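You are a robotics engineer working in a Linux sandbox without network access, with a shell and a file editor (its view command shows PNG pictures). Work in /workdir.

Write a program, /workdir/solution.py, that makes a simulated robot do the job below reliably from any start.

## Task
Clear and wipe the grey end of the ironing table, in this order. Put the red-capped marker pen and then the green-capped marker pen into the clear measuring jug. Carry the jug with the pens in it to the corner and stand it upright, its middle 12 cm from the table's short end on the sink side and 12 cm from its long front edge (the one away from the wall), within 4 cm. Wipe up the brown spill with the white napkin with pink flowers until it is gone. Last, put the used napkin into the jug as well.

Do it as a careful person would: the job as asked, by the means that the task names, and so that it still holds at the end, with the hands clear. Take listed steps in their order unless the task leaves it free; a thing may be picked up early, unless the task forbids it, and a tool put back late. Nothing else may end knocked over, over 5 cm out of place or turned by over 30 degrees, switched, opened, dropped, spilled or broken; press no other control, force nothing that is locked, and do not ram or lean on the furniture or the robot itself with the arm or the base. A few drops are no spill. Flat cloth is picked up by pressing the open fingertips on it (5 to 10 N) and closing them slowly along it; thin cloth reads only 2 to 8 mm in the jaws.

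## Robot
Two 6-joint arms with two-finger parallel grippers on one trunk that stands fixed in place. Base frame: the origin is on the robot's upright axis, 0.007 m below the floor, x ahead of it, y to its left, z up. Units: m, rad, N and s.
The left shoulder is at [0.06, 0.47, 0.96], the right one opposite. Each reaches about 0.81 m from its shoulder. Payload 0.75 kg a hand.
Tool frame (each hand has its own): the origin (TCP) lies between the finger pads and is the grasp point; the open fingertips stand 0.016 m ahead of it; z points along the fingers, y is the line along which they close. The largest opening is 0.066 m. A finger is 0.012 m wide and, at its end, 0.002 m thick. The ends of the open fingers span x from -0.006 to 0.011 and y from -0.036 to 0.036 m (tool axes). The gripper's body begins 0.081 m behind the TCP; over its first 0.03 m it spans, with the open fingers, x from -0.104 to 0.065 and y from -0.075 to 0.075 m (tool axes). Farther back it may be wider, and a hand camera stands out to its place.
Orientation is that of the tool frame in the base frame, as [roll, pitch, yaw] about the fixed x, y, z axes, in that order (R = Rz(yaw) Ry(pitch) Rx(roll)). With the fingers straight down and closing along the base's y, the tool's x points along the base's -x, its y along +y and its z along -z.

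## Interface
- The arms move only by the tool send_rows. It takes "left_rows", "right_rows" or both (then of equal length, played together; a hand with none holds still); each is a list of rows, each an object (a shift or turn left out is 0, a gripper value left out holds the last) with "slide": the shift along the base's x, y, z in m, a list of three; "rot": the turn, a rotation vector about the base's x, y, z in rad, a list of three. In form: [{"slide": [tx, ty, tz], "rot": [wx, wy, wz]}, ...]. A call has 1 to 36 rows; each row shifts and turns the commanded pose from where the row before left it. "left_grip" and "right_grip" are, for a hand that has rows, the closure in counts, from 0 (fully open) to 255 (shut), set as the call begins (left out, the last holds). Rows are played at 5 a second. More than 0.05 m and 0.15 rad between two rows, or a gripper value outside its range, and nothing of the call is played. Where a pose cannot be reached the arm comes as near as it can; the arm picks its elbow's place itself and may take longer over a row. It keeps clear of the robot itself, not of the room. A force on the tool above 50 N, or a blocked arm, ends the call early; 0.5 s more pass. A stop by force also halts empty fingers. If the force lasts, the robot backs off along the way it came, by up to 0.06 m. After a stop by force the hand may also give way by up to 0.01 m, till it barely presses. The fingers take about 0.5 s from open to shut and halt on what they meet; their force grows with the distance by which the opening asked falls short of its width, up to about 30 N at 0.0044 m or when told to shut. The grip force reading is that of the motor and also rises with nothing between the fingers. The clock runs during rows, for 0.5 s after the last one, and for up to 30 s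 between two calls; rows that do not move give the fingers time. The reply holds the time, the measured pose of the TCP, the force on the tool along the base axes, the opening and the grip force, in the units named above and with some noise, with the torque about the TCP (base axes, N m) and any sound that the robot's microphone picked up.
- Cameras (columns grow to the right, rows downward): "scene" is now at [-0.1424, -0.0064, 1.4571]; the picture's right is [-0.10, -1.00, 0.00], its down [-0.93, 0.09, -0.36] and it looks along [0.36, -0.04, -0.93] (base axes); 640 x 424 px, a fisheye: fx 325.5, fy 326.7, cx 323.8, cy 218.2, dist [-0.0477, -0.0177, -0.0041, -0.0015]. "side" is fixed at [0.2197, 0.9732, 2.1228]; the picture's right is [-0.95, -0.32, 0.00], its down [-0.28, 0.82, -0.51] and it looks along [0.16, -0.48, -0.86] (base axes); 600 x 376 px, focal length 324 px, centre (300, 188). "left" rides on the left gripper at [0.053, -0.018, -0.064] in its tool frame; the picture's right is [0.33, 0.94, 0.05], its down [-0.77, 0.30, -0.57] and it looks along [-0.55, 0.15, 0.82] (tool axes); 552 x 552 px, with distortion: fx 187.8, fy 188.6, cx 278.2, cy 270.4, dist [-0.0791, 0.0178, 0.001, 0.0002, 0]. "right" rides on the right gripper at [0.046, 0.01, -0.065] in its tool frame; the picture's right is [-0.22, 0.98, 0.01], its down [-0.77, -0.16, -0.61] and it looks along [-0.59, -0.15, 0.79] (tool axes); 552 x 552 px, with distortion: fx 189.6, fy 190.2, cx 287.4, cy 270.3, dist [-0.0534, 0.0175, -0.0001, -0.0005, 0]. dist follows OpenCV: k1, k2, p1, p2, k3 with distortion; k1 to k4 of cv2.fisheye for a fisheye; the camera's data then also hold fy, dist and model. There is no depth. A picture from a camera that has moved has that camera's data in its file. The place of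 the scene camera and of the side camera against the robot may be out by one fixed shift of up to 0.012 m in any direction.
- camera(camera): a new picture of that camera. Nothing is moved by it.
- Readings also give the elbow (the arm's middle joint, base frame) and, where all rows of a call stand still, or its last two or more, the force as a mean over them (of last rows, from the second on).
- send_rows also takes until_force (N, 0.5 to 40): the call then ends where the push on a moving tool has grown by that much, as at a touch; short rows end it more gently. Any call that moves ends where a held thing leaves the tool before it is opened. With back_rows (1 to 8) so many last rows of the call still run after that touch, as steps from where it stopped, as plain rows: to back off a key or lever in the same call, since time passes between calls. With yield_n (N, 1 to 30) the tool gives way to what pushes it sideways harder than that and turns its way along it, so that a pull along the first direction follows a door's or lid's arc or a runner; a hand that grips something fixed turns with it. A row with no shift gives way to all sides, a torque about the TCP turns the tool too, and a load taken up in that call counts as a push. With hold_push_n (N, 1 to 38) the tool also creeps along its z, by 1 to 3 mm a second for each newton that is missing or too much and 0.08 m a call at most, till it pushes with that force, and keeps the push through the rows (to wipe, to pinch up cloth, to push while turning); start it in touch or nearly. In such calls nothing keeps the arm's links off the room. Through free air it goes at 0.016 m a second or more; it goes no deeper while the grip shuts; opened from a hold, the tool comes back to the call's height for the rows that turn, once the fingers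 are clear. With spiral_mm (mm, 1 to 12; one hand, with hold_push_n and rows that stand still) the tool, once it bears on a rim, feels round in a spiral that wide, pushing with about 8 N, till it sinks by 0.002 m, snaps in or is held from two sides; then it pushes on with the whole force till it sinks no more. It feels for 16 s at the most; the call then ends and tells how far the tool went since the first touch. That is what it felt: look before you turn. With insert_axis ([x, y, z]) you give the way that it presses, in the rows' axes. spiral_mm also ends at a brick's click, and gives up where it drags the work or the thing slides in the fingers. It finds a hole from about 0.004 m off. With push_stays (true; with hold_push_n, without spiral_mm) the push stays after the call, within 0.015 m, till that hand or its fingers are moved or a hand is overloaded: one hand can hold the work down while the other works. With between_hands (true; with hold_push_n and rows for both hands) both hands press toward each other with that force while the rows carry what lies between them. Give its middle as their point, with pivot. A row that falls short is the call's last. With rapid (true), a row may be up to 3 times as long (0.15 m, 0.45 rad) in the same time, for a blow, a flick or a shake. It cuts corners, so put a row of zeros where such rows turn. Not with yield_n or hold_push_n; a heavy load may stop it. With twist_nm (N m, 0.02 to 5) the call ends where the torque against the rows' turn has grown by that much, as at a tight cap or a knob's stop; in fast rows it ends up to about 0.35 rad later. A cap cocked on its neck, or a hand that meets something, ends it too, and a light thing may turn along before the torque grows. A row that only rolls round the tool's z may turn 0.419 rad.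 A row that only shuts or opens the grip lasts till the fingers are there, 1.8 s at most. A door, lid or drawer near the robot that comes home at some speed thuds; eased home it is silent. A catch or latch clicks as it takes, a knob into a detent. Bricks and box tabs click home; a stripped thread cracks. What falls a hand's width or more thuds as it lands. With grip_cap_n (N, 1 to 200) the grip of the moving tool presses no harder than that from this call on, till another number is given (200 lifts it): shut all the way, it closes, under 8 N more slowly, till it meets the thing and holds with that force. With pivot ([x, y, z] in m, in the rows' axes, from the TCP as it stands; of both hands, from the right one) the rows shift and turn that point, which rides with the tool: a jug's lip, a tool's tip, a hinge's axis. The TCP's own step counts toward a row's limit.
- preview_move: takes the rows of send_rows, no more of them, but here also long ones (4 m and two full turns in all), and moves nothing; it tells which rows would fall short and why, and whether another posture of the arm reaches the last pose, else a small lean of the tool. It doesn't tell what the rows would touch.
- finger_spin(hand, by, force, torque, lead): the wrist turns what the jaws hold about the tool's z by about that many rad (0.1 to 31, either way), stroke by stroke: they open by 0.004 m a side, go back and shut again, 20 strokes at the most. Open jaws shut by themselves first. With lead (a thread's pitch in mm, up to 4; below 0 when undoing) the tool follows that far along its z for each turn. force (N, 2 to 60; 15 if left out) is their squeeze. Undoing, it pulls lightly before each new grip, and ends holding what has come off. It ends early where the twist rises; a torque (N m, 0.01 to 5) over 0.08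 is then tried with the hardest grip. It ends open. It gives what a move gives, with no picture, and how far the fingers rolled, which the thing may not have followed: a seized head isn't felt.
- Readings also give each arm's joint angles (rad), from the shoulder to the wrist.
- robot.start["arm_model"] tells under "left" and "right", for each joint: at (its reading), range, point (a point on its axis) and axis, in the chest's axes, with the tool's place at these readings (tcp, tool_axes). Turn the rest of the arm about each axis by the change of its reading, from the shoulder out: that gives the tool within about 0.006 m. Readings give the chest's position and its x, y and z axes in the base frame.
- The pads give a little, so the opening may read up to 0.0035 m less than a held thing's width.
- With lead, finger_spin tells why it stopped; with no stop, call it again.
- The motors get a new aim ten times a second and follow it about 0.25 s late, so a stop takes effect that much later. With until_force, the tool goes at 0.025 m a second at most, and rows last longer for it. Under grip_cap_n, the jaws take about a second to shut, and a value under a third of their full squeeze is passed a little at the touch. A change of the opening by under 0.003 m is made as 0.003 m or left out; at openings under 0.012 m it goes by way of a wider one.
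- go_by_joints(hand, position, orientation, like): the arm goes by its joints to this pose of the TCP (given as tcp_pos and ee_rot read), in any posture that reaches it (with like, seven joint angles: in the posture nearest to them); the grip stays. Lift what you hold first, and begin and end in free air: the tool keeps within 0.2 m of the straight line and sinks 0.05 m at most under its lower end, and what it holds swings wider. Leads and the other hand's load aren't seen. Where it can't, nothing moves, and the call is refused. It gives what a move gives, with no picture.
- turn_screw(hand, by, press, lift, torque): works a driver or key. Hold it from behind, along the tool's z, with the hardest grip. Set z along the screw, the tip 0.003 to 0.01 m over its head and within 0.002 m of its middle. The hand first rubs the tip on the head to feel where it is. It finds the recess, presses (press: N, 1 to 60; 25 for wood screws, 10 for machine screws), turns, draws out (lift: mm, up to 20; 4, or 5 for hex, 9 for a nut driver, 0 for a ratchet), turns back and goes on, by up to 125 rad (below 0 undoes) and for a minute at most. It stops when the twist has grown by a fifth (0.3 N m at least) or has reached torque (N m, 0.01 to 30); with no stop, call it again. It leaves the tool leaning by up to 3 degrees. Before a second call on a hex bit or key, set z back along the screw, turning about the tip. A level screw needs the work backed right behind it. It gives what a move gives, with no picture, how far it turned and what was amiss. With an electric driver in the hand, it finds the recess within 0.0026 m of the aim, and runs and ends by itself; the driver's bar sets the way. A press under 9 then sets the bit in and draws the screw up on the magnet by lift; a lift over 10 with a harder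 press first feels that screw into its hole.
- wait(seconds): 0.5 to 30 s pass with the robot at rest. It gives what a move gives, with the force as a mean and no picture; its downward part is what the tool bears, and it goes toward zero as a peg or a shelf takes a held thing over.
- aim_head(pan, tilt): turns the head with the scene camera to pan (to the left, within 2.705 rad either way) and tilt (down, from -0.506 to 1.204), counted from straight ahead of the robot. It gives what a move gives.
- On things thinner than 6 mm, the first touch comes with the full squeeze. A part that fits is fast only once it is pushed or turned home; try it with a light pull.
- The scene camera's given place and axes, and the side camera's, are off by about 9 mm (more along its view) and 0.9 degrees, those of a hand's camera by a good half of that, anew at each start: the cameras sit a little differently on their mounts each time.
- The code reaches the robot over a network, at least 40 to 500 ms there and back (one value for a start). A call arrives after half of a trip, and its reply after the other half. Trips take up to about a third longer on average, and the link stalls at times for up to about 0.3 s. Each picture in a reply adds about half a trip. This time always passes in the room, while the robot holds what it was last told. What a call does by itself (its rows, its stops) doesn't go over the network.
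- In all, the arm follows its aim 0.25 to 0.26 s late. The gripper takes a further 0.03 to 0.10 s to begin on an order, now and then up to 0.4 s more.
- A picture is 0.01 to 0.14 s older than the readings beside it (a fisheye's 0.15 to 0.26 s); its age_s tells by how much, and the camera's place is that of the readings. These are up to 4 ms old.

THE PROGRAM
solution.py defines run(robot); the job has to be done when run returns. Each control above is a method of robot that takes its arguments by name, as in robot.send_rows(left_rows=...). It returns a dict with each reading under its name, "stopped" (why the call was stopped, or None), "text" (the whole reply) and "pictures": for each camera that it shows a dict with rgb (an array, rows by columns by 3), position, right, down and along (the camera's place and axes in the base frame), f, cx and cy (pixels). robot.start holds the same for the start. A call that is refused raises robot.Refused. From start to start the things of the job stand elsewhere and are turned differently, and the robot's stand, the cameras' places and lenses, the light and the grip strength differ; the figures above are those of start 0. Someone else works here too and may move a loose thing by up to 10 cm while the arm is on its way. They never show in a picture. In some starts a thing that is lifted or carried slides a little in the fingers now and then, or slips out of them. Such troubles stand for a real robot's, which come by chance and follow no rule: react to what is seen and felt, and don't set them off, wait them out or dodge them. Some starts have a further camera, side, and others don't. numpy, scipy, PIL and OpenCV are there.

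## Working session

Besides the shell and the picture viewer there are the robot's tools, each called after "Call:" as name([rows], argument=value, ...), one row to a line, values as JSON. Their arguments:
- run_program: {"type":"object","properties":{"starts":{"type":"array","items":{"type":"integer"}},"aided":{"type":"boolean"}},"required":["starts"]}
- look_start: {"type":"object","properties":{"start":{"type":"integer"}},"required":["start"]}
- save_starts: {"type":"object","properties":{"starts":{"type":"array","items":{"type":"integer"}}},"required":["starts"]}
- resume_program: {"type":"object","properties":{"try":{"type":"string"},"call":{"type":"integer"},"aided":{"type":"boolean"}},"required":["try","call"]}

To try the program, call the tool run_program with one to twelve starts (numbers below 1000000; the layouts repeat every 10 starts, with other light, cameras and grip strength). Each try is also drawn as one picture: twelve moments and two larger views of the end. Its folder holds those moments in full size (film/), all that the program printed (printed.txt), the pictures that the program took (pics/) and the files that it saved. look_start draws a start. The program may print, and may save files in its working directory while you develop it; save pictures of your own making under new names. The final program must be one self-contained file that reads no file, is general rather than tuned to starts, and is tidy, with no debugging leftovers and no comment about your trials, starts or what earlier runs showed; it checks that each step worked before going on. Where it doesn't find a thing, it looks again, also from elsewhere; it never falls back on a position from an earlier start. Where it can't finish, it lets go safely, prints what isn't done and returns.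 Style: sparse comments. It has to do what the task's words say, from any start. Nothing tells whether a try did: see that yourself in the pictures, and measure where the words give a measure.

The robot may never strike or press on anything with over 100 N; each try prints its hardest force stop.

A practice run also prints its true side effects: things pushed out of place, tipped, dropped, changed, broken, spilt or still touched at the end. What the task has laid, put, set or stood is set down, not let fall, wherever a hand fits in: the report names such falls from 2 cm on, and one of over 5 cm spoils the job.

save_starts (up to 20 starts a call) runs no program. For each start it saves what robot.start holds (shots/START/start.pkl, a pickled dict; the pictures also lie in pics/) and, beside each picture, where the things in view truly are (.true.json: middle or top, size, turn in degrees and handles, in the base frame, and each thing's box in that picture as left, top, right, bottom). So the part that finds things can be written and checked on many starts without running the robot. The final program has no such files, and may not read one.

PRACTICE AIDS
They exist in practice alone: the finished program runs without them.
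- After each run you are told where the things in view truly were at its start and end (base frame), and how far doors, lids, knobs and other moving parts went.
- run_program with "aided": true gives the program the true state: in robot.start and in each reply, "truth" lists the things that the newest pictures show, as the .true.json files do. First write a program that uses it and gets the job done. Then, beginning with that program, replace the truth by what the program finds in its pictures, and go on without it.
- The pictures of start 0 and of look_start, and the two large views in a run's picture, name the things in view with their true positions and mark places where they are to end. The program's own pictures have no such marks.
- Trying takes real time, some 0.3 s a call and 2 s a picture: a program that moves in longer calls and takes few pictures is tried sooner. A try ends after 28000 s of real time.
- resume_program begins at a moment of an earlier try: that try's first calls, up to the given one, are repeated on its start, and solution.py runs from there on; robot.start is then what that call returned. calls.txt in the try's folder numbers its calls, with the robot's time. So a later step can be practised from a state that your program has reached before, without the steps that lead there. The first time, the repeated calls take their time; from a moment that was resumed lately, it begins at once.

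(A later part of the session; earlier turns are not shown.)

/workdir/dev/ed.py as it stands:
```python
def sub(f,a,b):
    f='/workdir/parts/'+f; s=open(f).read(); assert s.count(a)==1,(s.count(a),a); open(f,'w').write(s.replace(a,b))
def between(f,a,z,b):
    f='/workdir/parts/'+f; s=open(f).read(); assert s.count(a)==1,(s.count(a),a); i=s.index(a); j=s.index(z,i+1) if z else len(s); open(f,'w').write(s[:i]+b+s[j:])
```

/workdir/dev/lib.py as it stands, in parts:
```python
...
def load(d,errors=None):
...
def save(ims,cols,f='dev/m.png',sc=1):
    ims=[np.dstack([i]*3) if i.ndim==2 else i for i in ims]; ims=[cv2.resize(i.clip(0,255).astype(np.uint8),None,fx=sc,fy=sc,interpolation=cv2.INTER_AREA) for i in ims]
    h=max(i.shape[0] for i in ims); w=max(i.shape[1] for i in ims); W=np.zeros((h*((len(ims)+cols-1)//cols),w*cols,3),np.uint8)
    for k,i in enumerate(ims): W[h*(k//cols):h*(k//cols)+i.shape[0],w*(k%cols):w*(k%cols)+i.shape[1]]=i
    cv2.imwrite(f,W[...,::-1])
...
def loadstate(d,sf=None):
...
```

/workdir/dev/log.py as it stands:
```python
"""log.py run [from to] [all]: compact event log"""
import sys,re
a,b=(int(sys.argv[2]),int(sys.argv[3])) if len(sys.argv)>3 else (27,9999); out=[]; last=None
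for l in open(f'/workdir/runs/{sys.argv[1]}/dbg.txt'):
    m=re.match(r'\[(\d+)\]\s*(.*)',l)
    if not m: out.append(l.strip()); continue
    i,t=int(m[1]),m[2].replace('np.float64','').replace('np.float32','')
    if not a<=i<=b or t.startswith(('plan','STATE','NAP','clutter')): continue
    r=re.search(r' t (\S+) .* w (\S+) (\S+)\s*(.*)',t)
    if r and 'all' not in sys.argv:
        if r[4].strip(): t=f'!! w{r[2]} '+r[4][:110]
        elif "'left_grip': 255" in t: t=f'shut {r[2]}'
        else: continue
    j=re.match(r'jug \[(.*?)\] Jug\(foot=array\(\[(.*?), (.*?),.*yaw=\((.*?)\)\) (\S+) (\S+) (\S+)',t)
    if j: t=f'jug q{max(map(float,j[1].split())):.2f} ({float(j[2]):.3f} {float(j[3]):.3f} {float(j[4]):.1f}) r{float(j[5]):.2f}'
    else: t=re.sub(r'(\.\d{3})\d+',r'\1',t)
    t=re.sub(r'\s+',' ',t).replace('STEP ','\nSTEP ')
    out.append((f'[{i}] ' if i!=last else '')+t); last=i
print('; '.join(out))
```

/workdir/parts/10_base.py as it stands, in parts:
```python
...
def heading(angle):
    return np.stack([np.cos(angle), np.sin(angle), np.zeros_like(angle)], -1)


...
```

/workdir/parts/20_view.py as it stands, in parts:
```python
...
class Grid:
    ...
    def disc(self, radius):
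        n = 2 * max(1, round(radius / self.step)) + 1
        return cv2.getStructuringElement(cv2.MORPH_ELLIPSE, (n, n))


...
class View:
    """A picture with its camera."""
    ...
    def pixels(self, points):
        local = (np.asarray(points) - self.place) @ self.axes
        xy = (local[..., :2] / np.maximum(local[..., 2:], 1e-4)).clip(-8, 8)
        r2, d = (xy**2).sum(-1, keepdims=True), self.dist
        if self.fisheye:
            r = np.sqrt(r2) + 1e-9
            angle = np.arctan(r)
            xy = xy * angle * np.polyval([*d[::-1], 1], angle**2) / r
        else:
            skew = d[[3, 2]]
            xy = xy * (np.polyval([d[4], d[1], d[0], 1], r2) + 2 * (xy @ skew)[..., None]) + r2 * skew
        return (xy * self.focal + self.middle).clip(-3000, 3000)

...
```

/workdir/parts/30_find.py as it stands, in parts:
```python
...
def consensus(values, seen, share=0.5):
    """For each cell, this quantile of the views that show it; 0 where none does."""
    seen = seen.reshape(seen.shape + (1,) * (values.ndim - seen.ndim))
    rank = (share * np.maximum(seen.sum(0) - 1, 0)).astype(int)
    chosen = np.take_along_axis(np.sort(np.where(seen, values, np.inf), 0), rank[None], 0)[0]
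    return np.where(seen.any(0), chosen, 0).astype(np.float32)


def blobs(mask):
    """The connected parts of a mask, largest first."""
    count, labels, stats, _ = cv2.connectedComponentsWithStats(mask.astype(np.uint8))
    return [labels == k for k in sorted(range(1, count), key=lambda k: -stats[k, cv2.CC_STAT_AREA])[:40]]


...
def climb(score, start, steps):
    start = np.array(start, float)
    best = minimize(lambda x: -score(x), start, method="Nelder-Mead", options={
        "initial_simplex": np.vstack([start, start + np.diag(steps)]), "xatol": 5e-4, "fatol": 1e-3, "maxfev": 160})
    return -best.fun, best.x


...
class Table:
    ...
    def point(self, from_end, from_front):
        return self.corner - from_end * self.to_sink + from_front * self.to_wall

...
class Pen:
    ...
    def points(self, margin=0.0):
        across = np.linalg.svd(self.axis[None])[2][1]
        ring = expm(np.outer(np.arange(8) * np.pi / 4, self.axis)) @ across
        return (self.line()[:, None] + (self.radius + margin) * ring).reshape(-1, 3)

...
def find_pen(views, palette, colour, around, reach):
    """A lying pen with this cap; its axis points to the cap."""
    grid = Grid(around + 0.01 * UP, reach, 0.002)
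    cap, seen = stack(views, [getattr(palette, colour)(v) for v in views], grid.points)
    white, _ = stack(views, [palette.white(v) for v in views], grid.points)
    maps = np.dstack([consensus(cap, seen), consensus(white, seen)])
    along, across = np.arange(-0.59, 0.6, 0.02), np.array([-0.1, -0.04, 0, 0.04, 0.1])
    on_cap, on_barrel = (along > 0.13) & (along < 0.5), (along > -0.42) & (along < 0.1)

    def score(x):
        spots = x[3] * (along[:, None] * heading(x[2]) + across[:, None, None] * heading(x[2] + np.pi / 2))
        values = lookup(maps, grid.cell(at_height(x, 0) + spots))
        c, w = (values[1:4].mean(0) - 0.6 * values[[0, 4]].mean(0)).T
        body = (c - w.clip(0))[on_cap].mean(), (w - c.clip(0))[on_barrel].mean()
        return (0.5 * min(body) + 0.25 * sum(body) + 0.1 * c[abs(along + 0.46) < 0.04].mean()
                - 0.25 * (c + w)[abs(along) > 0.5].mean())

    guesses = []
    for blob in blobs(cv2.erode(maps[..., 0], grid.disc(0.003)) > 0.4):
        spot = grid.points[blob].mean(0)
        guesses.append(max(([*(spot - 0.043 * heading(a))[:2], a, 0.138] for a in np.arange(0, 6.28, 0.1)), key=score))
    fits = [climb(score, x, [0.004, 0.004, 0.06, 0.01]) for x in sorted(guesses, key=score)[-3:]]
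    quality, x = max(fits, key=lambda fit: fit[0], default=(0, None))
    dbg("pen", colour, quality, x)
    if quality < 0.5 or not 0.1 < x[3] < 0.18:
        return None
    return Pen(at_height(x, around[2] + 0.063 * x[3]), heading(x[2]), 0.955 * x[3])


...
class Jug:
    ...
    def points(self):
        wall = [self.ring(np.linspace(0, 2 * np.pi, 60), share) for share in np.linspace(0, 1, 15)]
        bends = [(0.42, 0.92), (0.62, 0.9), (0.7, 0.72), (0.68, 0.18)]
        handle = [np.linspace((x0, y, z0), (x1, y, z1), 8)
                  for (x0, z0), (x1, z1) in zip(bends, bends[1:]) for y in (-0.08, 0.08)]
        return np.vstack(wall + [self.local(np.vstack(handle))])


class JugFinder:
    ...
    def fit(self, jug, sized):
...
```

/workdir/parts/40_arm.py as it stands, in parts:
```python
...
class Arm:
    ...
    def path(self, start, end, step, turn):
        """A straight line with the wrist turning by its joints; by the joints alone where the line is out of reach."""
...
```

View /workdir/dev/m.png

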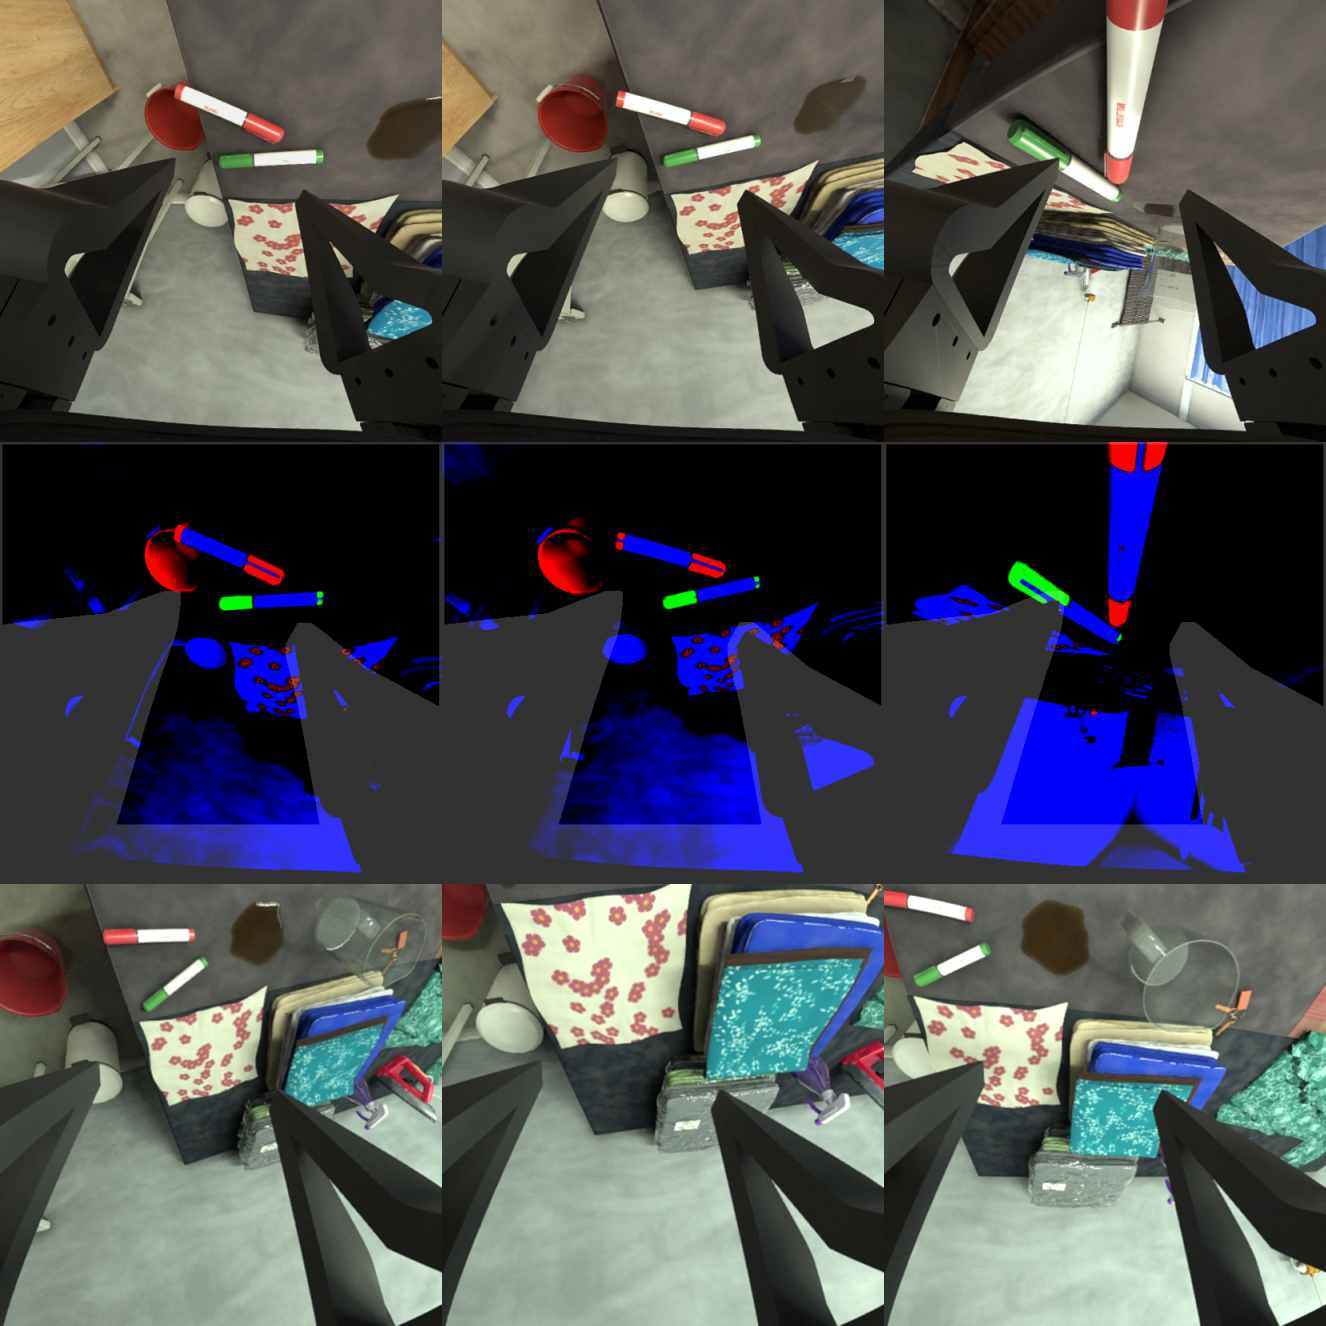

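```bash
cd /workdir && cat > dev/t15.py <<'E'
exec(open('/workdir/dev/lib.py').read())
log,ch,V,S=load('runs/016_start28')
print(V[0].dist,V[0].focal,V[0].middle,V[0].free.mean(),V[0].mount[0])
for f in sorted(glob.glob('shots/*/start.pkl'))+sorted(glob.glob('runs/016*/log.pkl')):
    s=pickle.load(open(f,'rb')); s=s if isinstance(s,dict) else s[0][-1]
    p=s['pictures']['left']; v=View(p); r=np.linspace(0,8,801); d=v.dist; rd=r*(1+d[0]*r**2+d[1]*r**4+d[4]*r**6)
    k=np.argmax(np.diff(rd)<0) or 800
    print(f,p['rgb'].shape,v.focal,v.middle,d,'fold at r',r[k],'px',(rd[k]*v.focal[0]).round(), 'corner r',r[np.argmax(rd*v.focal[0]>400)])
E
OMP_NUM_THREADS=1 python dev/t15.py
```

```text
[-0.071 -0.003  0.002  0.     0.   ] [303.5 302.9] [259.4 273.3] 0.0 [ 0.052 -0.012 -0.064]
shots/0/start.pkl (552, 552, 3) [187.8 188.6] [278.2 270.4] [-0.079  0.018  0.001  0.     0.   ] fold at r 8.0 px 103435.0 corner r 2.13
shots/1/start.pkl (552, 552, 3) [214.  213.7] [278.4 269.4] [-0.102  0.034 -0.001 -0.002  0.   ] fold at r 8.0 px 228912.0 corner r 1.82
shots/10/start.pkl (552, 552, 3) [233.6 233.1] [259.5 280.6] [-0.087  0.041 -0.001  0.001  0.   ] fold at r 8.0 px 301427.0 corner r 1.6300000000000001
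shots/11/start.pkl (552, 552, 3) [223.8 223.4] [286.1 286. ] [-0.076  0.014 -0.003 -0.001  0.   ] fold at r 8.0 px 95716.0 corner r 1.96
shots/12/start.pkl (552, 552, 3) [236.  236.5] [275.9 283.2] [-0.119  0.034  0.    -0.     0.   ] fold at r 8.0 px 253496.0 corner r 1.77
shots/13/start.pkl (552, 552, 3) [254.  253.9] [262.7 259.9] [-0.101  0.021  0.001  0.     0.   ] fold at r 8.0 px 161211.0 corner r 1.78
shots/14/start.pkl (552, 552, 3) [235.5 235.9] [284.5 280.4] [-0.104  0.015 -0.001 -0.002  0.   ] fold at r 8.0 px 101251.0 corner r 2.07
shots/15/start.pkl (552, 552, 3) [231.2 232.3] [287.7 260.2] [-0.102  0.025  0.     0.001  0.   ] fold at r 8.0 px 176144.0 corner r 1.85
shots/16/start.pkl (552, 552, 3) [228.7 228.4] [282.8 282.1] [-0.112  0.042 -0.    -0.     0.   ] fold at r 8.0 px 305701.0 corner r 1.7
shots/17/start.pkl (552, 552, 3) [237.8 237.8] [277.7 270.8] [-0.097  0.029 -0.    -0.001  0.   ] fold at r 8.0 px 216067.0 corner r 1.74
shots/18/start.pkl (552, 552, 3) [231.9 231.8] [276.6 292.6] [-0.085  0.022 -0.001 -0.001  0.   ] fold at r 8.0 px 158951.0 corner r 1.81
shots/19/start.pkl (552, 552, 3) [197.3 196.9] [283.4 272.6] [-0.077  0.017  0.001  0.001  0.   ] fold at r 8.0 px 106273.0 corner r 2.06
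shots/2/start.pkl (552, 552, 3) [228.7 228.4] [281.3 275.9] [-0.066  0.013 -0.001  0.     0.   ] fold at r 8.0 px 95248.0 corner r 1.8800000000000001
shots/3/start.pkl (552, 552, 3) [206.  206.3] [279.6 279. ] [-0.102  0.023 -0.002 -0.001  0.   ] fold at r 8.0 px 147484.0 corner r 2.0100000000000002
shots/4/start.pkl (552, 552, 3) [206.3 206.3] [279.  283.1] [-0.105  0.024 -0.001  0.     0.   ] fold at r 8.0 px 154786.0 corner r 2.0100000000000002
shots/5/start.pkl (552, 552, 3) [220.2 219.8] [279.7 271. ] [-0.082  0.011 -0.     0.     0.   ] fold at r 8.0 px 70444.0 corner r 2.14
shots/6/start.pkl (552, 552, 3) [227.1 226.9] [278.3 277.2] [-0.087  0.021 -0.001  0.001  0.   ] fold at r 8.0 px 150230.0 corner r 1.85
shots/7/start.pkl (552, 552, 3) [265.2 265.7] [273.5 272.3] [-0.073  0.004 -0.     0.001  0.   ] fold at r 8.0 px 22598.0 corner r 1.96
shots/8/start.pkl (552, 552, 3) [212.5 212.3] [279.3 268.8] [-0.096  0.018  0.     0.001  0.   ] fold at r 8.0 px 117975.0 corner r 2.06
shots/9/start.pkl (552, 552, 3) [212.3 212.1] [278.1 270.7] [-0.107  0.033 -0.003 -0.     0.   ] fold at r 8.0 px 219626.0 corner r 1.85
runs/016_start20/log.pkl (552, 552, 3) [221.7 221.6] [278.  290.7] [-0.124  0.038 -0.001  0.     0.   ] fold at r 8.0 px 265243.0 corner r 1.81
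runs/016_start21/log.pkl (552, 552, 3) [239.1 239.1] [291.5 278.7] [-0.085  0.023 -0.002 -0.002  0.   ] fold at r 8.0 px 169358.0 corner r 1.76
runs/016_start22/log.pkl (552, 552, 3) [210.2 210.6] [279.1 278.8] [-0.101  0.024  0.001  0.001  0.   ] fold at r 8.0 px 158832.0 corner r 1.97
runs/016_start23/log.pkl (552, 552, 3) [254.7 254.4] [268.9 273.9] [-0.129  0.031 -0.     0.001  0.   ] fold at r 8.0 px 245624.0 corner r 1.75
runs/016_start24/log.pkl (552, 552, 3) [220.4 220.4] [279.3 264.1] [-0.09   0.012  0.001 -0.001  0.   ] fold at r 8.0 px 80416.0 corner r 2.15
runs/016_start25/log.pkl (552, 552, 3) [221.9 221.7] [265.2 273.8] [-0.053  0.03  -0.001  0.002  0.   ] fold at r 8.0 px 216038.0 corner r 1.67
runs/016_start26/log.pkl (552, 552, 3) [218.3 218.5] [276.4 265.5] [-0.08   0.024  0.     0.     0.   ] fold at r 8.0 px 160873.0 corner r 1.84
runs/016_start27/log.pkl (552, 552, 3) [280.4 281.1] [289.9 281.5] [-0.078  0.004  0.002  0.001  0.   ] fold at r 8.0 px 24079.0 corner r 1.84
runs/016_start28/log.pkl (552, 552, 3) [303.5 302.9] [259.4 273.3] [-0.071 -0.003  0.002  0.     0.   ] fold at r 1.94 px 408.0 corner r 1.73
runs/016_start29/log.pkl (552, 552, 3) [202.1 202. ] [283.  273.1] [-0.095  0.026 -0.002 -0.002  0.   ] fold at r 8.0 px 161289.0 corner r 1.96
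```

```bash
cd /workdir && cp parts/30_find.py /tmp/old_find.py && python - <<'E'
import sys; sys.path.insert(0,'dev')
from ed import *
sub('20_view.py','''            skew = d[[3, 2]]
            xy = xy * (np.polyval([d[4], d[1], d[0], 1], r2) + 2 * (xy @ skew)[..., None]) + r2 * skew
''','''            # Far outside the picture the polynomial may fold back, so it is used only while it rises.
            radial, skew, r = [d[4], d[1], d[0], 1], d[[3, 2]], np.linspace(0, 3, 31)
            limit = r[np.argmax(r * np.polyval(radial, r**2))]
            xy = xy * (np.polyval(radial, np.minimum(r2, limit**2)) + 2 * (xy @ skew)[..., None]) + r2 * skew
''')
sub('30_find.py','''    maps = np.dstack([consensus(cap, seen), consensus(white, seen)])
''','''    cap = np.array([cv2.morphologyEx(glossy, cv2.MORPH_CLOSE, grid.disc(0.006)) for glossy in cap])
    maps = np.dstack([consensus(cap, seen), consensus(white * (1 - cap), seen)])
''')
between('30_find.py','''    guesses = []
    for blob in blobs(cv2.erode''','''    quality, x = max(fits''','''    def fit(x):
        x = climb(score, x, steps)[1]
        ends = product(np.linspace(-0.03, 0.03, 13), np.linspace(0.12, 0.17, 11))
        slid = max(([*(x[:2] + shift * heading(x[2])[:2]), x[2], length] for shift, length in ends), key=score)
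        return climb(score, slid, steps / 2)

    guesses, steps = [], np.array([0.004, 0.004, 0.06, 0.01])
    for blob in blobs(cv2.erode(maps[..., 0], grid.disc(0.003)) > 0.4):
        spot = grid.points[blob].mean(0)
        guesses.append(max(([*(spot - 0.043 * heading(a))[:2], a, 0.138] for a in np.arange(0, 6.28, 0.1)), key=score))
    fits = [fit(x) for x in sorted(guesses, key=score)[-3:]]
''')
sub('30_find.py','''    quality, x = max(fits, key=lambda fit: fit[0], default=(0, None))
    dbg("pen", colour, quality, x)''','''    quality, x = max(fits, key=lambda one: one[0], default=(0, None))
    dbg("pen", colour, quality, x, np.array([f[0] for f in fits]))''')
E
cat > dev/t16.py <<'E'
exec(open('/workdir/dev/lib.py').read())
import re
old=dict(globals()); exec(open('/tmp/old_find.py').read(),old)
Q=[]
def dbg(*a): Q.append(a)
old['dbg']=dbg
for d in sys.argv[1:]:
    d=d.split('/')[-1]
    try: J=loadstate(d)
    except IndexError: continue
    out=[]
    for l in open(f'runs/{d}/dbg.txt'):
        m=re.match(r'\[(\d+)\] pen (red|green) (\S+) \[\s*(\S+)\s+(\S+)',l)
        if not m: continue
        i=int(m[1]); vs=[J.V[k] for k in J.V if k<=i]; sv=len(vs)==12
        a=(vs,J.palette,m[2],J.table.point(.28,.25),.42) if sv else (vs[-2:],J.palette,m[2],np.array([float(m[4]),float(m[5]),J.table.corner[2]]),.2)
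        old['find_pen'](*a); t=time.time(); find_pen(*a); o,n=Q[-2:]
        if o[3] is None or n[3] is None: out.append(f'{i}{m[2][0]} none {o[2]:.2f} {n[2]:.2f}'); continue
        oth=[q for q in n[4] if q<n[2]-.03]
        out.append(f'{i}{m[2][0]} {o[2]:.2f}/{o[3][3]/J.jug_height:.2f}>{n[2]:.2f}/{n[3][3]/J.jug_height:.2f}'+(f'({max(oth):.2f})' if oth and max(oth)>.3 else ''))
    print(d,f'{J.jug_height:.3f}',' '.join(out))
E
OMP_NUM_THREADS=1 python dev/t16.py runs/013* > /tmp/a & OMP_NUM_THREADS=1 python dev/t16.py runs/016*; wait; cat /tmp/a
```

```text
016_start20 0.133 26r 1.01/0.99>1.01/0.99 26g 1.00/0.98>1.00/0.98 30r 0.97/0.99>0.97/0.98(0.41) 30g 0.92/0.97>0.93/0.97 59g 0.95/0.97>0.96/0.97
016_start21 0.144 26r 0.93/0.98>0.95/0.98 26g 0.94/0.97>0.95/0.97 30r 0.87/0.99>0.95/0.97(0.43) 30g 0.94/0.97>0.94/0.97 60g 0.94/0.98>0.94/0.98
016_start22 0.163 26r 0.99/1.00>1.00/0.98(0.36) 26g 1.00/0.97>1.01/0.97 30r 0.94/0.99>0.97/0.98 30g 0.89/0.98>0.91/0.98 59g 0.84/0.90>0.93/0.97
016_start23 0.162 26r 0.95/1.01>0.95/1.02(0.35) 26g 0.88/0.84>0.89/0.84(0.38) 30r 0.63/0.66>0.94/0.99 30g 0.94/0.96>0.94/0.96
016_start24 0.140 26r 0.90/1.01>0.90/1.01 26g 0.97/0.96>0.97/0.96 30r 0.94/0.98>0.94/0.98 30g 0.72/1.01>0.85/1.00 60g 0.80/0.99>0.92/0.97
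016_start25 0.143 26r 0.93/1.00>0.94/1.00 26g 0.95/0.96>0.97/0.96 30r 0.95/0.97>0.96/0.97 30g 0.95/0.94>0.96/0.96 36r 0.93/0.97>0.95/0.97 40r 0.92/0.97>0.95/0.98 40g 0.94/0.94>0.94/0.94 69g 0.95/0.95>0.97/0.95
016_start26 0.132 26r 0.93/1.01>0.93/1.01(0.46) 26g 0.92/1.00>0.92/1.00 30r 0.94/0.98>0.94/0.97 30g 0.92/0.97>0.92/0.96 60r 0.94/0.98>0.94/0.98 60g 0.92/0.95>0.92/0.95 91r 0.94/0.97>0.94/0.98 91g 0.92/0.96>0.93/0.96 121g 0.94/0.95>0.94/0.95
016_start27 0.147 26r 0.91/1.00>0.91/1.00(0.46) 26g 0.95/0.96>0.96/0.96 30r 0.95/0.98>0.96/0.97 30g 0.93/0.98>0.94/0.96 36r 0.94/0.98>0.95/0.98(0.51) 40r 0.95/0.97>0.96/0.98(0.43) 40g 0.94/0.98>0.95/0.96 68g 0.95/0.97>0.96/0.96
016_start29 0.158 26r 0.85/0.96>0.92/0.96 26g 0.86/0.88>0.93/1.00 30r 0.88/0.89>0.94/0.97(0.45) 30g 0.84/0.99>0.91/0.98 59g 0.86/0.98>0.92/0.90
013_start0 0.133 26r 1.00/0.99>1.00/0.98 26g 0.97/0.97>0.97/0.97 30r 0.96/0.97>0.97/0.97 30g 0.88/0.96>0.89/0.96 60g 0.94/0.96>0.94/0.96
013_start1 0.144 26r 0.88/0.96>0.93/0.95 26g 0.89/0.97>0.89/0.97 30r 0.27/0.83>0.94/0.97 30g 0.89/0.97>0.89/0.96 36r 0.22/0.85>0.92/0.97 46r 0.78/0.97>0.90/0.96 50r 0.42/0.93>0.91/0.96 50g 0.84/0.97>0.84/0.97 82g 0.91/0.96>0.91/0.96
013_start2 0.163 26r 1.02/0.99>1.02/0.98 26g 1.04/0.98>1.04/0.98(0.31) 30r 0.90/0.91>0.98/0.98 30g 0.91/0.98>0.92/0.98 53r 0.91/0.91>0.97/0.98 53g 0.92/0.98>0.93/0.98 82g 0.92/0.96>0.95/0.96
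013_start3 0.163 26r 0.95/0.97>0.95/0.98 26g 0.94/1.00>0.94/1.01 30r 0.62/0.72>0.95/0.99 30g 0.92/0.98>0.93/0.98 59g 0.92/0.97>0.91/0.90
013_start4 0.140 26r 0.87/0.99>0.88/0.98 26g 0.94/0.95>0.96/0.95 30r 0.93/0.96>0.94/0.97 30g 0.72/0.98>0.89/0.96 49r 0.93/0.97>0.93/0.97 49g 0.71/0.99>0.89/0.97 77g 0.80/0.96>0.92/0.94
013_start5 0.143 26r 0.95/0.98>0.95/0.98 26g 0.93/0.95>0.94/0.95 30r 0.94/0.96>0.95/0.96 30g 0.94/0.94>0.94/0.94 61g 0.94/0.95>0.96/0.95
013_start6 0.132 26r 0.93/1.02>0.94/1.03 26g 0.92/1.01>0.92/1.01 30r 0.94/0.99>0.94/0.99 30g 0.90/0.98>0.91/0.99 58g 0.92/0.96>0.93/0.97
013_start7 0.146 26r 0.91/1.01>0.91/1.01(0.49) 26g 1.00/0.97>1.00/0.97 30r 0.96/0.98>0.96/0.98(0.30) 30g 0.95/0.98>0.96/0.98 55r 0.96/0.97>0.96/0.97 55g 0.96/0.98>0.96/0.97 61r 0.93/0.97>0.96/0.97(0.35) 65r 0.93/0.97>0.96/0.97 65g 0.93/0.98>0.94/0.98 92g 0.97/0.97>0.97/0.97
013_start8 0.138 26r 0.88/0.99>0.89/0.98(0.49) 26g 0.90/0.99>0.90/0.98 30r 0.92/0.97>0.93/0.97 30g 0.88/0.97>0.88/0.98 60g 0.92/0.97>0.92/0.97
013_start9 0.159 26r 0.90/0.98>0.95/0.96(0.30) 26g 0.92/0.99>0.95/1.00 30r 0.90/0.89>0.97/0.96 30g 0.82/0.98>0.91/0.98 59g 0.88/0.97>0.93/0.96
```

```bash
cd /workdir && python dev/log.py 016_start26 | cut -c1-2600
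```

```text
[30] pen red 0.936 [0.56 0.717 6.013 0.129]; pen green 0.923 [0.580 0.777 5.608 0.126]; pen grasp 1.0 0.022 0.7 0.0 0.0; [32] pen in place [(1.0), (1.0)]; [40] touch -0.764 8.267; [41] !! w0.020 stopped in row 1 (left hand): the force on the tool passed its limit at 66 N (the readings are from after the ; [42] !! w0.020 ['stops so far: 1, the hardest at 66 N']; pen drop -1.739 0.4 0.0 0.6 0.012; [43] !! w0.020 ['stops so far: 1, the hardest at 66 N']; [44] jug in place 0.675; [45] !! w0.020 ['stops so far: 1, the hardest at 66 N']; [46] jug in place 0.640; [47] !! w0.020 ['stops so far: 1, the hardest at 66 N']; [48] !! w0.020 ['stops so far: 1, the hardest at 66 N']; [49] !! w0.024 ['stops so far: 1, the hardest at 66 N']; [50] !! w0.024 ['stops so far: 1, the hardest at 66 N']; [51] !! w0.065 ['stops so far: 1, the hardest at 66 N']; [53] !! w0.065 ['stops so far: 1, the hardest at 66 N']; [55] !! w0.065 ['stops so far: 1, the hardest at 66 N']; [56] jug q0.73 (0.331 0.934 3.8) r0.78; contents 0 [0 0 0]; [57] !! w0.065 ['stops so far: 1, the hardest at 66 N']; [59] !! w0.065 ['stops so far: 1, the hardest at 66 N']; [60] pen red 0.937 [0.557 0.708 5.951 0.128]; pen green 0.925 [0.579 0.777 5.607 0.126]; pen grasp 1.0 0.022 0.7 0.0 0.0; [61] !! w0.065 ['stops so far: 1, the hardest at 66 N']; [62] pen in place [(1.0), (0.980)]; [63] !! w0.037 ['stops so far: 1, the hardest at 66 N']; [64] !! w0.037 ['stops so far: 1, the hardest at 66 N']; [65] !! w0.037 ['stops so far: 1, the hardest at 66 N']; [66] !! w0.037 ['stops so far: 1, the hardest at 66 N']; [67] !! w0.038 ['stops so far: 1, the hardest at 66 N']; [68] !! w0.038 ['stops so far: 1, the hardest at 66 N']; [69] !! w0.038 ['stops so far: 1, the hardest at 66 N']; [70] !! w0.039 ['stops so far: 1, the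 hardest at 66 N']; touch -0.838 8.813; [71] !! w0.014 stopped in row 1 (left hand): the force on the tool passed its limit at 59 N (the readings are from after the ; [72] !! w0.016 ['stops so far: 2, the hardest at 66 N']; pen drop 1.750 0.4 0.0 0.6 0.012; [73] !! w0.016 ['stops so far: 2, the hardest at 66 N']; [74] jug in place 0.606; [75] !! w0.016 ['stops so far: 2, the hardest at 66 N']; [76] jug in place 0.633; [77] !! w0.016 ['stops so far: 2, the hardest at 66 N']; [78] !! w0.016 ['stops so far: 2, the hardest at 66 N']; [79] !! w0.016 ['stops so far: 2, the hardest at 66 N']; [80] !! w0.024 ['stops so far: 2, the hardest at 66 N']; [81] !! w0.024 ['stops so far: 2, the hardest at 66 N']; [82] !! w0.065 ['stops so far: 2, the hardest at 66 N']; [84] !! w0.065 ['stops so far: 2, the hardest at 
STEP putting the green pen into the jug; [118] !! w0.065 ['stops so far: 2, the hardest at 66 N']; [120] !! w0.065 ['stops so far: 2, the hardest at 66 N']; [121] pen green 0.940 [0.580 0.777 5.612 0.125]; pen grasp 1.0 0.022 0.7 0.0 0.0; [122] !! w0.065 ['stops so far: 2, the hardest at 66 N']; [123] pen in place [(1.0), (0.973)]; [124] !! w0.038 ['stops so far: 2, the hardest at 66 N']; [125] !! w0.038 ['stops so far: 2, the hardest at 66 N']; [126] !! w0.038 ['stops so far: 2, the hardest at 66 N']; [127] !! w0.038 ['stops so far: 2, the hardest at 66 N']; [128] !! w0.038 ['stops so far: 2, the hardest at 66 N']; [129] !! w0.039 ['stops so far: 2, the hardest at 66 N']; [130] !! w0.039 ['stops so far: 2, the hardest at 66 N']; [131] !! w0.040 ['stops so far: 2, the hardest at 66 N']; [132] !! w0.040 ['stops so far: 2, the hardest at 66 N']; touch -1.890 7.844; [133] !! w0.014 ['stops so far: 2, the hardest at 66 N']; [134] !! w0.014 ['stops so far: 2, the hardest at 66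 N']; pen drop 1.750 0.3 0.0 0.6 0.012; [135] !! w0.014 ['stops so far: 2, the hardest at 66 N']; [136] !! w0.014 ['stops so far: 2, the hardest at 66 N']; [137] jug in place 0.625; [138] !! w0.014 ['stops so far: 2, the hardest at 66 N']; [139] jug in place 0.706; [140] !! w0.014 ['stops so far: 2, the hardest at 66 N']; [141] !! w0.014 ['stops so far: 2, the hardest at 66 N']; [142] !! w0.014 ['stops so far: 2, the hardest at 66 N']; [143] !! w0.024 ['stops so far: 2, the hardest at 66 N']; [144] !! w0.024 ['stops so far: 2, the hardest at 66 N']; [145] !! w0.065 ['stops so far: 2, the hardest at 66 N']; [147] !! w0.065 ['stops so far: 2, the hardest at 66 N']; [149] !! w0.065 ['stops so far: 2, the hardest at 66 N']; [150] jug q0.69 (0.331 0.934 3.8) r0.77; contents 1304 [ 37 202 1062]; 
STEP standing the jug at the corner; jug carry 1.925 0.0 3.141 0.0; [151] !! w0.065 ['stops so far: 2, the hardest at 66 N']; [152] jug in place 0.698; [153] !! w0.023 ['stops so far: 2, the hardest at 66 N']; [154] !! w0.023 ['stops so far: 2, the hardest at 66 N']; [155] !! w0.023 ['stops so far: 2, the hardest at 66 N']; [156] !! w0.023 ['stops so far: 2, the hardest at 66 N']; [157] !! w0.023 ['stops so far: 2, the hardest at 66 N']; [158] !! w0.003 ['stops so far: 2, the hardest at 66 N']; [159] !! w0.003 ['stops so far: 2, the hardest at 66 N']; [160] !! w0.003 ['stops so far: 2, the hardest at 66 N']; [161] !! w0.003 ['stops so far: 2, the hardest at 66 N']; [162] !! w0.003 ['stops so far: 2, the hardest at 66 N']; [163] !! w0.003 ['stops so far: 2, the hardest at 66 N']; [164] !! w0.003 ['stops so far: 2, the hardest at 66 N']; [165] !! w0.003 ['stops so far: 2, the hardest at 66 N']; [166] !! w0.003 ['stops so far: 2, the hardest at 66 N']; [167] !! w0.003 ['stops so far: 2,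 the hardest at 66 N']; [168] !! w0.003 ['stops so far: 2, the hardest at 66 N']; [169] !! w0.003 ['stops so far: 2, the hardest at 66 N']; touch -0.461 8.068; [170] !! w0.024 ['stops so far: 2, the hardest at 66 N']; [171] !! w0.024 ['stops so far: 2, the hardest at 66 N']; [172] !! w0.065 ['stops so far: 2, the hardest at 66 N']; [173] !! w0.065 ['stops so far: 2, the hardest at 66 N']; [175] !! w0.065 ['stops so far: 2, the hardest at 66 N']; [176] jug q0.77 (0.493 0.693 3.7) r0.83; contents 1941 [ 28 281 1457]; goal [0.492 0.697 0.732] [0.493 0.692 0.732]; 
STEP wiping up the spill; [177] !! w0.065 ['stops so far: 2, the hardest at 66 N']; [178] !! w0.065 ['stops so far: 2, the hardest at 66 N']; [179] !! w0.065 ['stops so far: 2, the hardest at 66 N']; [180] !! w0.065 ['stops so far: 2, the hardest at 66 N']; [182] !! w0.065 ['stops so far: 2, the hardest at 66 N']; [183] napkin 0.202 0.731 0.059; cloth pinch 0.080 0.702 0.0 0.7 0.001; [184] !! w0.065 ['stops so far: 2, the hardest at 66 N']; [185] napkin in place 0.972 0.847; [186] !! w0.065 ['stops so far: 2, the hardest at 66 N']; [187] !! w0.065 ['stops so far: 2, the hardest at 66 N']; [188] !! w0.065 ['stops so far: 2, the hardest at 66 N']; [189] !! w0.065 ['stops so far: 2, the hardest at 66 N']; [190] !! w0.065 ['stops so far: 2, the hardest at 66 N']; [191] !! w0.065 ['stops so far: 2, the hardest at 66 N']; [192] !! w0.065 ['stops so far: 2, the hardest at 66 N']; [193] !! w0.065 ['stops so far: 2, the hardest at 66 N']; touch -3.632 6.833; cloth slide 1.0 0.4 0.2; [194] !! w0.065 ['stops so far: 2, the hardest at 66 N']; [195] !! w0.065 ['stops so far: 2, the hardest at 66 N']; [196] !! w0.065 ['stops so far: 2, the hardest at 66 N']; [197] !! w0.065 ['stops so far: 2, the hardest at 66 N']; [198] !! w0.065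 ['stops so far: 2, the hardest at 66 N']; [200] !! w0.065 ['stops so far: 2, the hardest at 66 N']; [201] napkin 0.192 0.725 0.062; cloth pinch 0.021 0.700 0.0 0.7 0.001; [202] !! w0.065 ['stops so far: 2, the hardest at 66 N']; [203] napkin in place 0.960 0.698; [204] !! w0.065 ['stops so far: 2, the hardest at 66 N']; [205] !! w0.065 ['stops so far: 2, the hardest at 66 N']; [206] !! w0.065 ['stops so far: 2, the hardest at 66 N']; [207] !! w0.065 ['stops so far: 2, the hardest at 66 N']; [208] !! w0.065 ['stops so far: 2, the hardest at 66 N']; [209] !! w0.065 ['stops so far: 2, the hardest at 66 N']; [210] !! w0.065 ['stops so far: 2, the hardest at 66 N']; [211] !! w0.065 ['stops so far: 2, the hardest at 66 N']; [212] !! w0.065 ['stops so far: 2, the hardest at 66 N']; [213] !! w0.065 ['stops so far: 2, the hardest at 66 N']; touch -4.032 7.773; [214] !! w0.052 ['stops so far: 2, the hardest at 66 N']; [215] !! w0.039 ['stops so far: 2, the hardest at 66 N']; [216] !! w0.026 ['stops so far: 2, the hardest at 66 N']; [217] !! w0.013 ['stops so far: 2, the hardest at 66 N']; [218] !! w0.005 ['stops so far: 2, the hardest at 66 N']; [219] !! w0.001 ['stops so far: 2, the hardest at 66 N']; [220] !! w0.001 ['stops so far: 2, the hardest at 66 N']; [221] peek 0.786 0.19 1.2 0.115; [222] !! w0.001 ['stops so far: 2, the hardest at 66 N']; [2
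STEP putting the napkin into the jug; [242] peek 0.314 0.19 0.0 0.050; [243] !! w0.001 ['stops so far: 2, the hardest at 66 N']; [244] jug in place 0.694; stuffing 0.029 0.0 0.0 0.0 0.0; [245] !! w0.001 ['stops so far: 2, the hardest at 66 N']; [246] !! w0.001 ['stops so far: 2, the hardest at 66 N']; [247] !! w0.001 ['stops so far: 2, the hardest at 66 N']; [248] !! w0.001 ['stops so far: 2, the hardest at 66 N']; [249] !! w0.001 ['stops so far: 2, the hardest at 66 N']; [250] !! w0.017 ['stops so far: 2, the hardest at 66 N']; [251] !! w0.017 ['stops so far: 2, the hardest at 66 N']; [252] !! w0.065 ['stops so far: 2, the hardest at 66 N']; [254] !! w0.065 ['stops so far: 2, the hardest at 66 N']; [256] !! w0.065 ['stops so far: 2, the hardest at 66 N']; [258] !! w0.065 ['stops so far: 2, the hardest at 66 N']; [259] jug q0.49 (0.495 0.694 3.6) r0.54; folds 0.750 [ 0 1 2 3 4 5 6 7 8 9 10 68 69 70 71]; stuffing 0.029 1.0 0.333 0.0 0.8; stuffing 0.043 0.0 0.0 0.0 0.0; [260] !! w0.065 ['stops so far: 2, the hardest at 66 N']; [261] !! w0.006 ['stops so far: 2, the hardest at 66 N']; [262] !! w0.006 ['stops so far: 2, the hardest at 66 N']; [263] !! w0.006 ['stops so far: 2, the hardest at 66 N']; [264] !! w0.006 ['stops so far: 2, the hardest at 66 N']; [265] !! w0.006 ['stops so far: 2, the hardest at 66 N']; [266] !! w0.006 ['stops so far: 2, the hardest at 66 N']; [267] !! w0.005 ['stops so far: 2, the hardest at 66 N']; [269] !! w0.006 ['stops so far: 2, the hardest at 66 N']; [270] !! w0.006 ['stops so far: 2, the hardest at 66 N']; [271] !! w0.006 ['stops so far: 2, the hardest at 66 N']; [272] !! w0.006 ['stops so far: 2, the hardest at 66 N']; [273] !! w0.065 ['stops so far: 2, the hardest at 66 N']; [275] !! w0.065 ['stops so far: 2, the hardest at 66 N']; [277]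 !! w0.065 ['stops so far: 2, the hardest at 66 N']; [279] !! w0.065 ['stops so far: 2, the hardest at 66 N']; [280] jug q0.62 (0.497 0.695 3.7) r0.69; folds 0.783 []; 
STEP confirming the jug's place and the clean table; [281] !! w0.065 ['stops so far: 2, the hardest at 66 N']; [283] !! w0.065 ['stops so far: 2, the hardest at 66 N']; [284] jug q0.60 (0.497 0.695 3.7) r0.67; [285] !! w0.065 ['stops so far: 2, the hardest at 66 N']; [286] drops 0 hidden 0.0; [287] !! w0.065 ['stops so far: 2, the hardest at 66 N']
```

```bash
cd /workdir && sed -i "s/    if not a<=i<=b or/    t=re.sub(r\"\\\\['stops so far[^']*'\\\\]\",'',t)\n    if not a<=i<=b or/" dev/log.py && python dev/log.py 016_start26 33 43 all | tr ';' '\n' | cut -c1-330; python dev/log.py 016_start26 67 73 all | tr ';' '\n' | cut -c1-230;  python dev/log.py 016_start26 80 117; python dev/log.py 016_start26 97 104 all | tr ';' '\n' | cut -c1-230; cat > dev/v.py <<'E'
exec(open('/workdir/dev/lib.py').read())
J=loadstate(sys.argv[1]); ims=[]
for i in map(int,sys.argv[2].split(',')):
    im=(J.V.get(i) or J.S[i]).rgb.copy()
    if i in J.S: im=cv2.resize(im[110:310,210:410],(552,552),interpolation=cv2.INTER_CUBIC)
    cv2.putText(im,str(i),(4,24),0,.9,(255,255,0),2); ims.append(im)
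save(ims,int(sys.argv[3]) if len(sys.argv)>3 else 4,sc=float(sys.argv[4]) if len(sys.argv)>4 else .55)
E
python dev/v.py 016_start26 32,44,46,52,62,74,76,93
```

```text
[33] 1 [0. 0. 0.] {'left_grip': 107} t 73.1 [0.510, 0.732, 0.803] F [-1.2, -2.3, 4.9] w 0.038 0.0 
 [34] 4 [ 0. 0.001 -0.031] t 74.4 [0.507, 0.731, 0.772] F [-7.2, -4.6, 6.6] w 0.038 0.1 
 [35] 2 [ 0.003 0.003 -0. ] t 75.4 [0.509, 0.733, 0.771] F [-13.2, -9.8, 6.6] w 0.038 0.1 
 [36] 2 [ 0.001 0.001 -0.011] t 76.4 [0.51, 0.734, 0.759] F [-12.4, -8.6, 7.2] w 0.038 0.1 
 [37] 1 [ 0. -0. -0.004] t 77.1 [0.510, 0.734, 0.755] F [-9.3, -7.0, 7.9] w 0.038 0.1 
 [38] 1 [ 0. -0. -0.004] t 77.9 [0.510, 0.734, 0.754] F [-13.2, -10.5, 12.5] w 0.038 0.8 
 [39] 1 [ 0. -0. -0.004] t 78.7 [0.510, 0.734, 0.753] F [-17.7, -12.7, 16.9] w 0.038 3.2 
 [40] 1 [ 0. 0. -0.004] t 79.5 [0.510, 0.735, 0.753] F [-21.9, -13.3, 22.5] w 0.039 5.5 
 touch -0.764 8.267
 [41] 2 [0. 0. 0.] {'left_grip': 255} t 80.4 [0.51, 0.73, 0.753] F [-2.2, 2.1, 3.3] w 0.020 1.2 stopped in row 1 (left hand): the force on the tool passed its limit at 66 N (the readings are from after the stop)
 the commanded pose is now the measured one ['stops so far: 1, the hardest at 66 N', 'stopped in row 1 (left hand): the force on the tool passed its limit at 66 N (the readings are from after the stop)
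 the commanded pose is now the measured one']
 [42] 5 [-0. 0. 0.06] t 82.0 [0.507, 0.729, 0.798] F [6.2, 6.0, -10.0] w 0.020 0.1 
 pen drop -1.739 0.4 0.0 0.6 0.012
 [43] 22 [-0.193 0.218 0.187] t 87.0 [0.322, 0.949, 1.005] F [6.8, 7.7, 8.6] w 0.020 0.1 
[67] 1 [ 0. -0. -0.004] t 117.6 [0.506, 0.726, 0.753] F [-2.2, -0.3, 9.9] w 0.038 1.0 
 [68] 1 [ 0. 0. -0.004] t 118.4 [0.506, 0.726, 0.753] F [-12.7, -11.0, 14.3] w 0.038 1.2 
 [69] 1 [ 0. 0. -0.004] t 119.1 [0.506, 0.726, 0.753] F [-14.0, -10.1, 20.4] w 0.038 3.3 
 [70] 1 [ 0. 0. -0.004] t 119.9 [0.506, 0.727, 0.753] F [-17.1, -8.5, 24.7] w 0.039 5.3 
 touch -0.838 8.813
 [71] 2 [0. 0. 0.] {'left_grip': 255} t 120.8 [0.505, 0.720, 0.753] F [-20.0, -13.9, 11.0] w 0.014 2.0 stopped in row 1 (left hand): the force on the tool passed its limit at 59 N (the readings are from after the stop)
 the commanded pose is now the measured one ['stops so far: 2, the hardest at 66 N', 'stopped in row 1 (left hand): the force on the tool passed its limit at 59 N (the readings are from after the stop)
 the commanded pose is now the measured one']
 [72] 5 [-0. 0. 0.06] t 122.3 [0.505, 0.720, 0.800] F [10.4, 6.6, -9.7] w 0.016 0.1 
 pen drop 1.750 0.4 0.0 0.6 0.012
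 [73] 36 [-0.165 0.212 0.183] t 130.1 [0.345, 0.935, 0.999] F [4.4, 12.4, 7.9] w 0.016 0.1 
[87] jug q0.73 (0.331 0.934 3.8) r0.78; contents 0 [0 0 0]; [91] pen red 0.940 [0.558 0.698 5.948 0.130]; pen green 0.917 [0.580 0.777 5.603 0.127]; pen grasp 1.0 0.022 0.7 0.0 0.0; [93] pen in place [(1.0), (0.997)]; [100] touch -1.270 5.777; [101] shut 0.014; [102] pen drop 2.623 0.3 0.0 0.4 0.018; [105] jug in place 0.581; [107] jug in place 0.619; [117] jug q0.74 (0.331 0.934 3.8) r0.82; contents 573 [189 0 384]; 
STEP putting the green pen into the jug
[97] 1 [ 0. -0. -0.004] t 160.8 [0.505, 0.714, 0.754] F [-12.2, -10.1, 9.0] w 0.038 0.1 
 [98] 1 [ 0. -0. -0.004] t 161.5 [0.506, 0.714, 0.753] F [-16.4, -13.8, 13.6] w 0.037 0.0 
 [99] 1 [ 0. -0. -0.004] t 162.3 [0.506, 0.715, 0.752] F [-21.2, -14.2, 21.5] w 0.037 0.0 
 [100] 1 [ 0. 0. -0.004] t 163.1 [0.506, 0.715, 0.752] F [-32.6, -20.9, 30.4] w 0.035 0.0 
 touch -1.270 5.777
 [101] 2 [0. 0. 0.] {'left_grip': 255} t 164.2 [0.507, 0.718, 0.753] F [-20.9, -12.9, 23.1] w 0.014 33.1 
 [102] 5 [-0. 0. 0.06] t 165.8 [0.505, 0.716, 0.782] F [11.4, 9.4, -10.8] w 0.014 33.0 
 pen drop 2.623 0.3 0.0 0.4 0.018
 [103] 36 [-0.153 0.204 0.225] t 173.6 [0.356, 0.918, 1.021] F [-7.4, -18.1, -4.9] w 0.014 32.6 
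 [104] 5 [-0.017 0.023 -0.02 ] t 175.2 [0.340, 0.944, 1.009] F [2.3, 4.0, 6.6] w 0.014 32.8 
```

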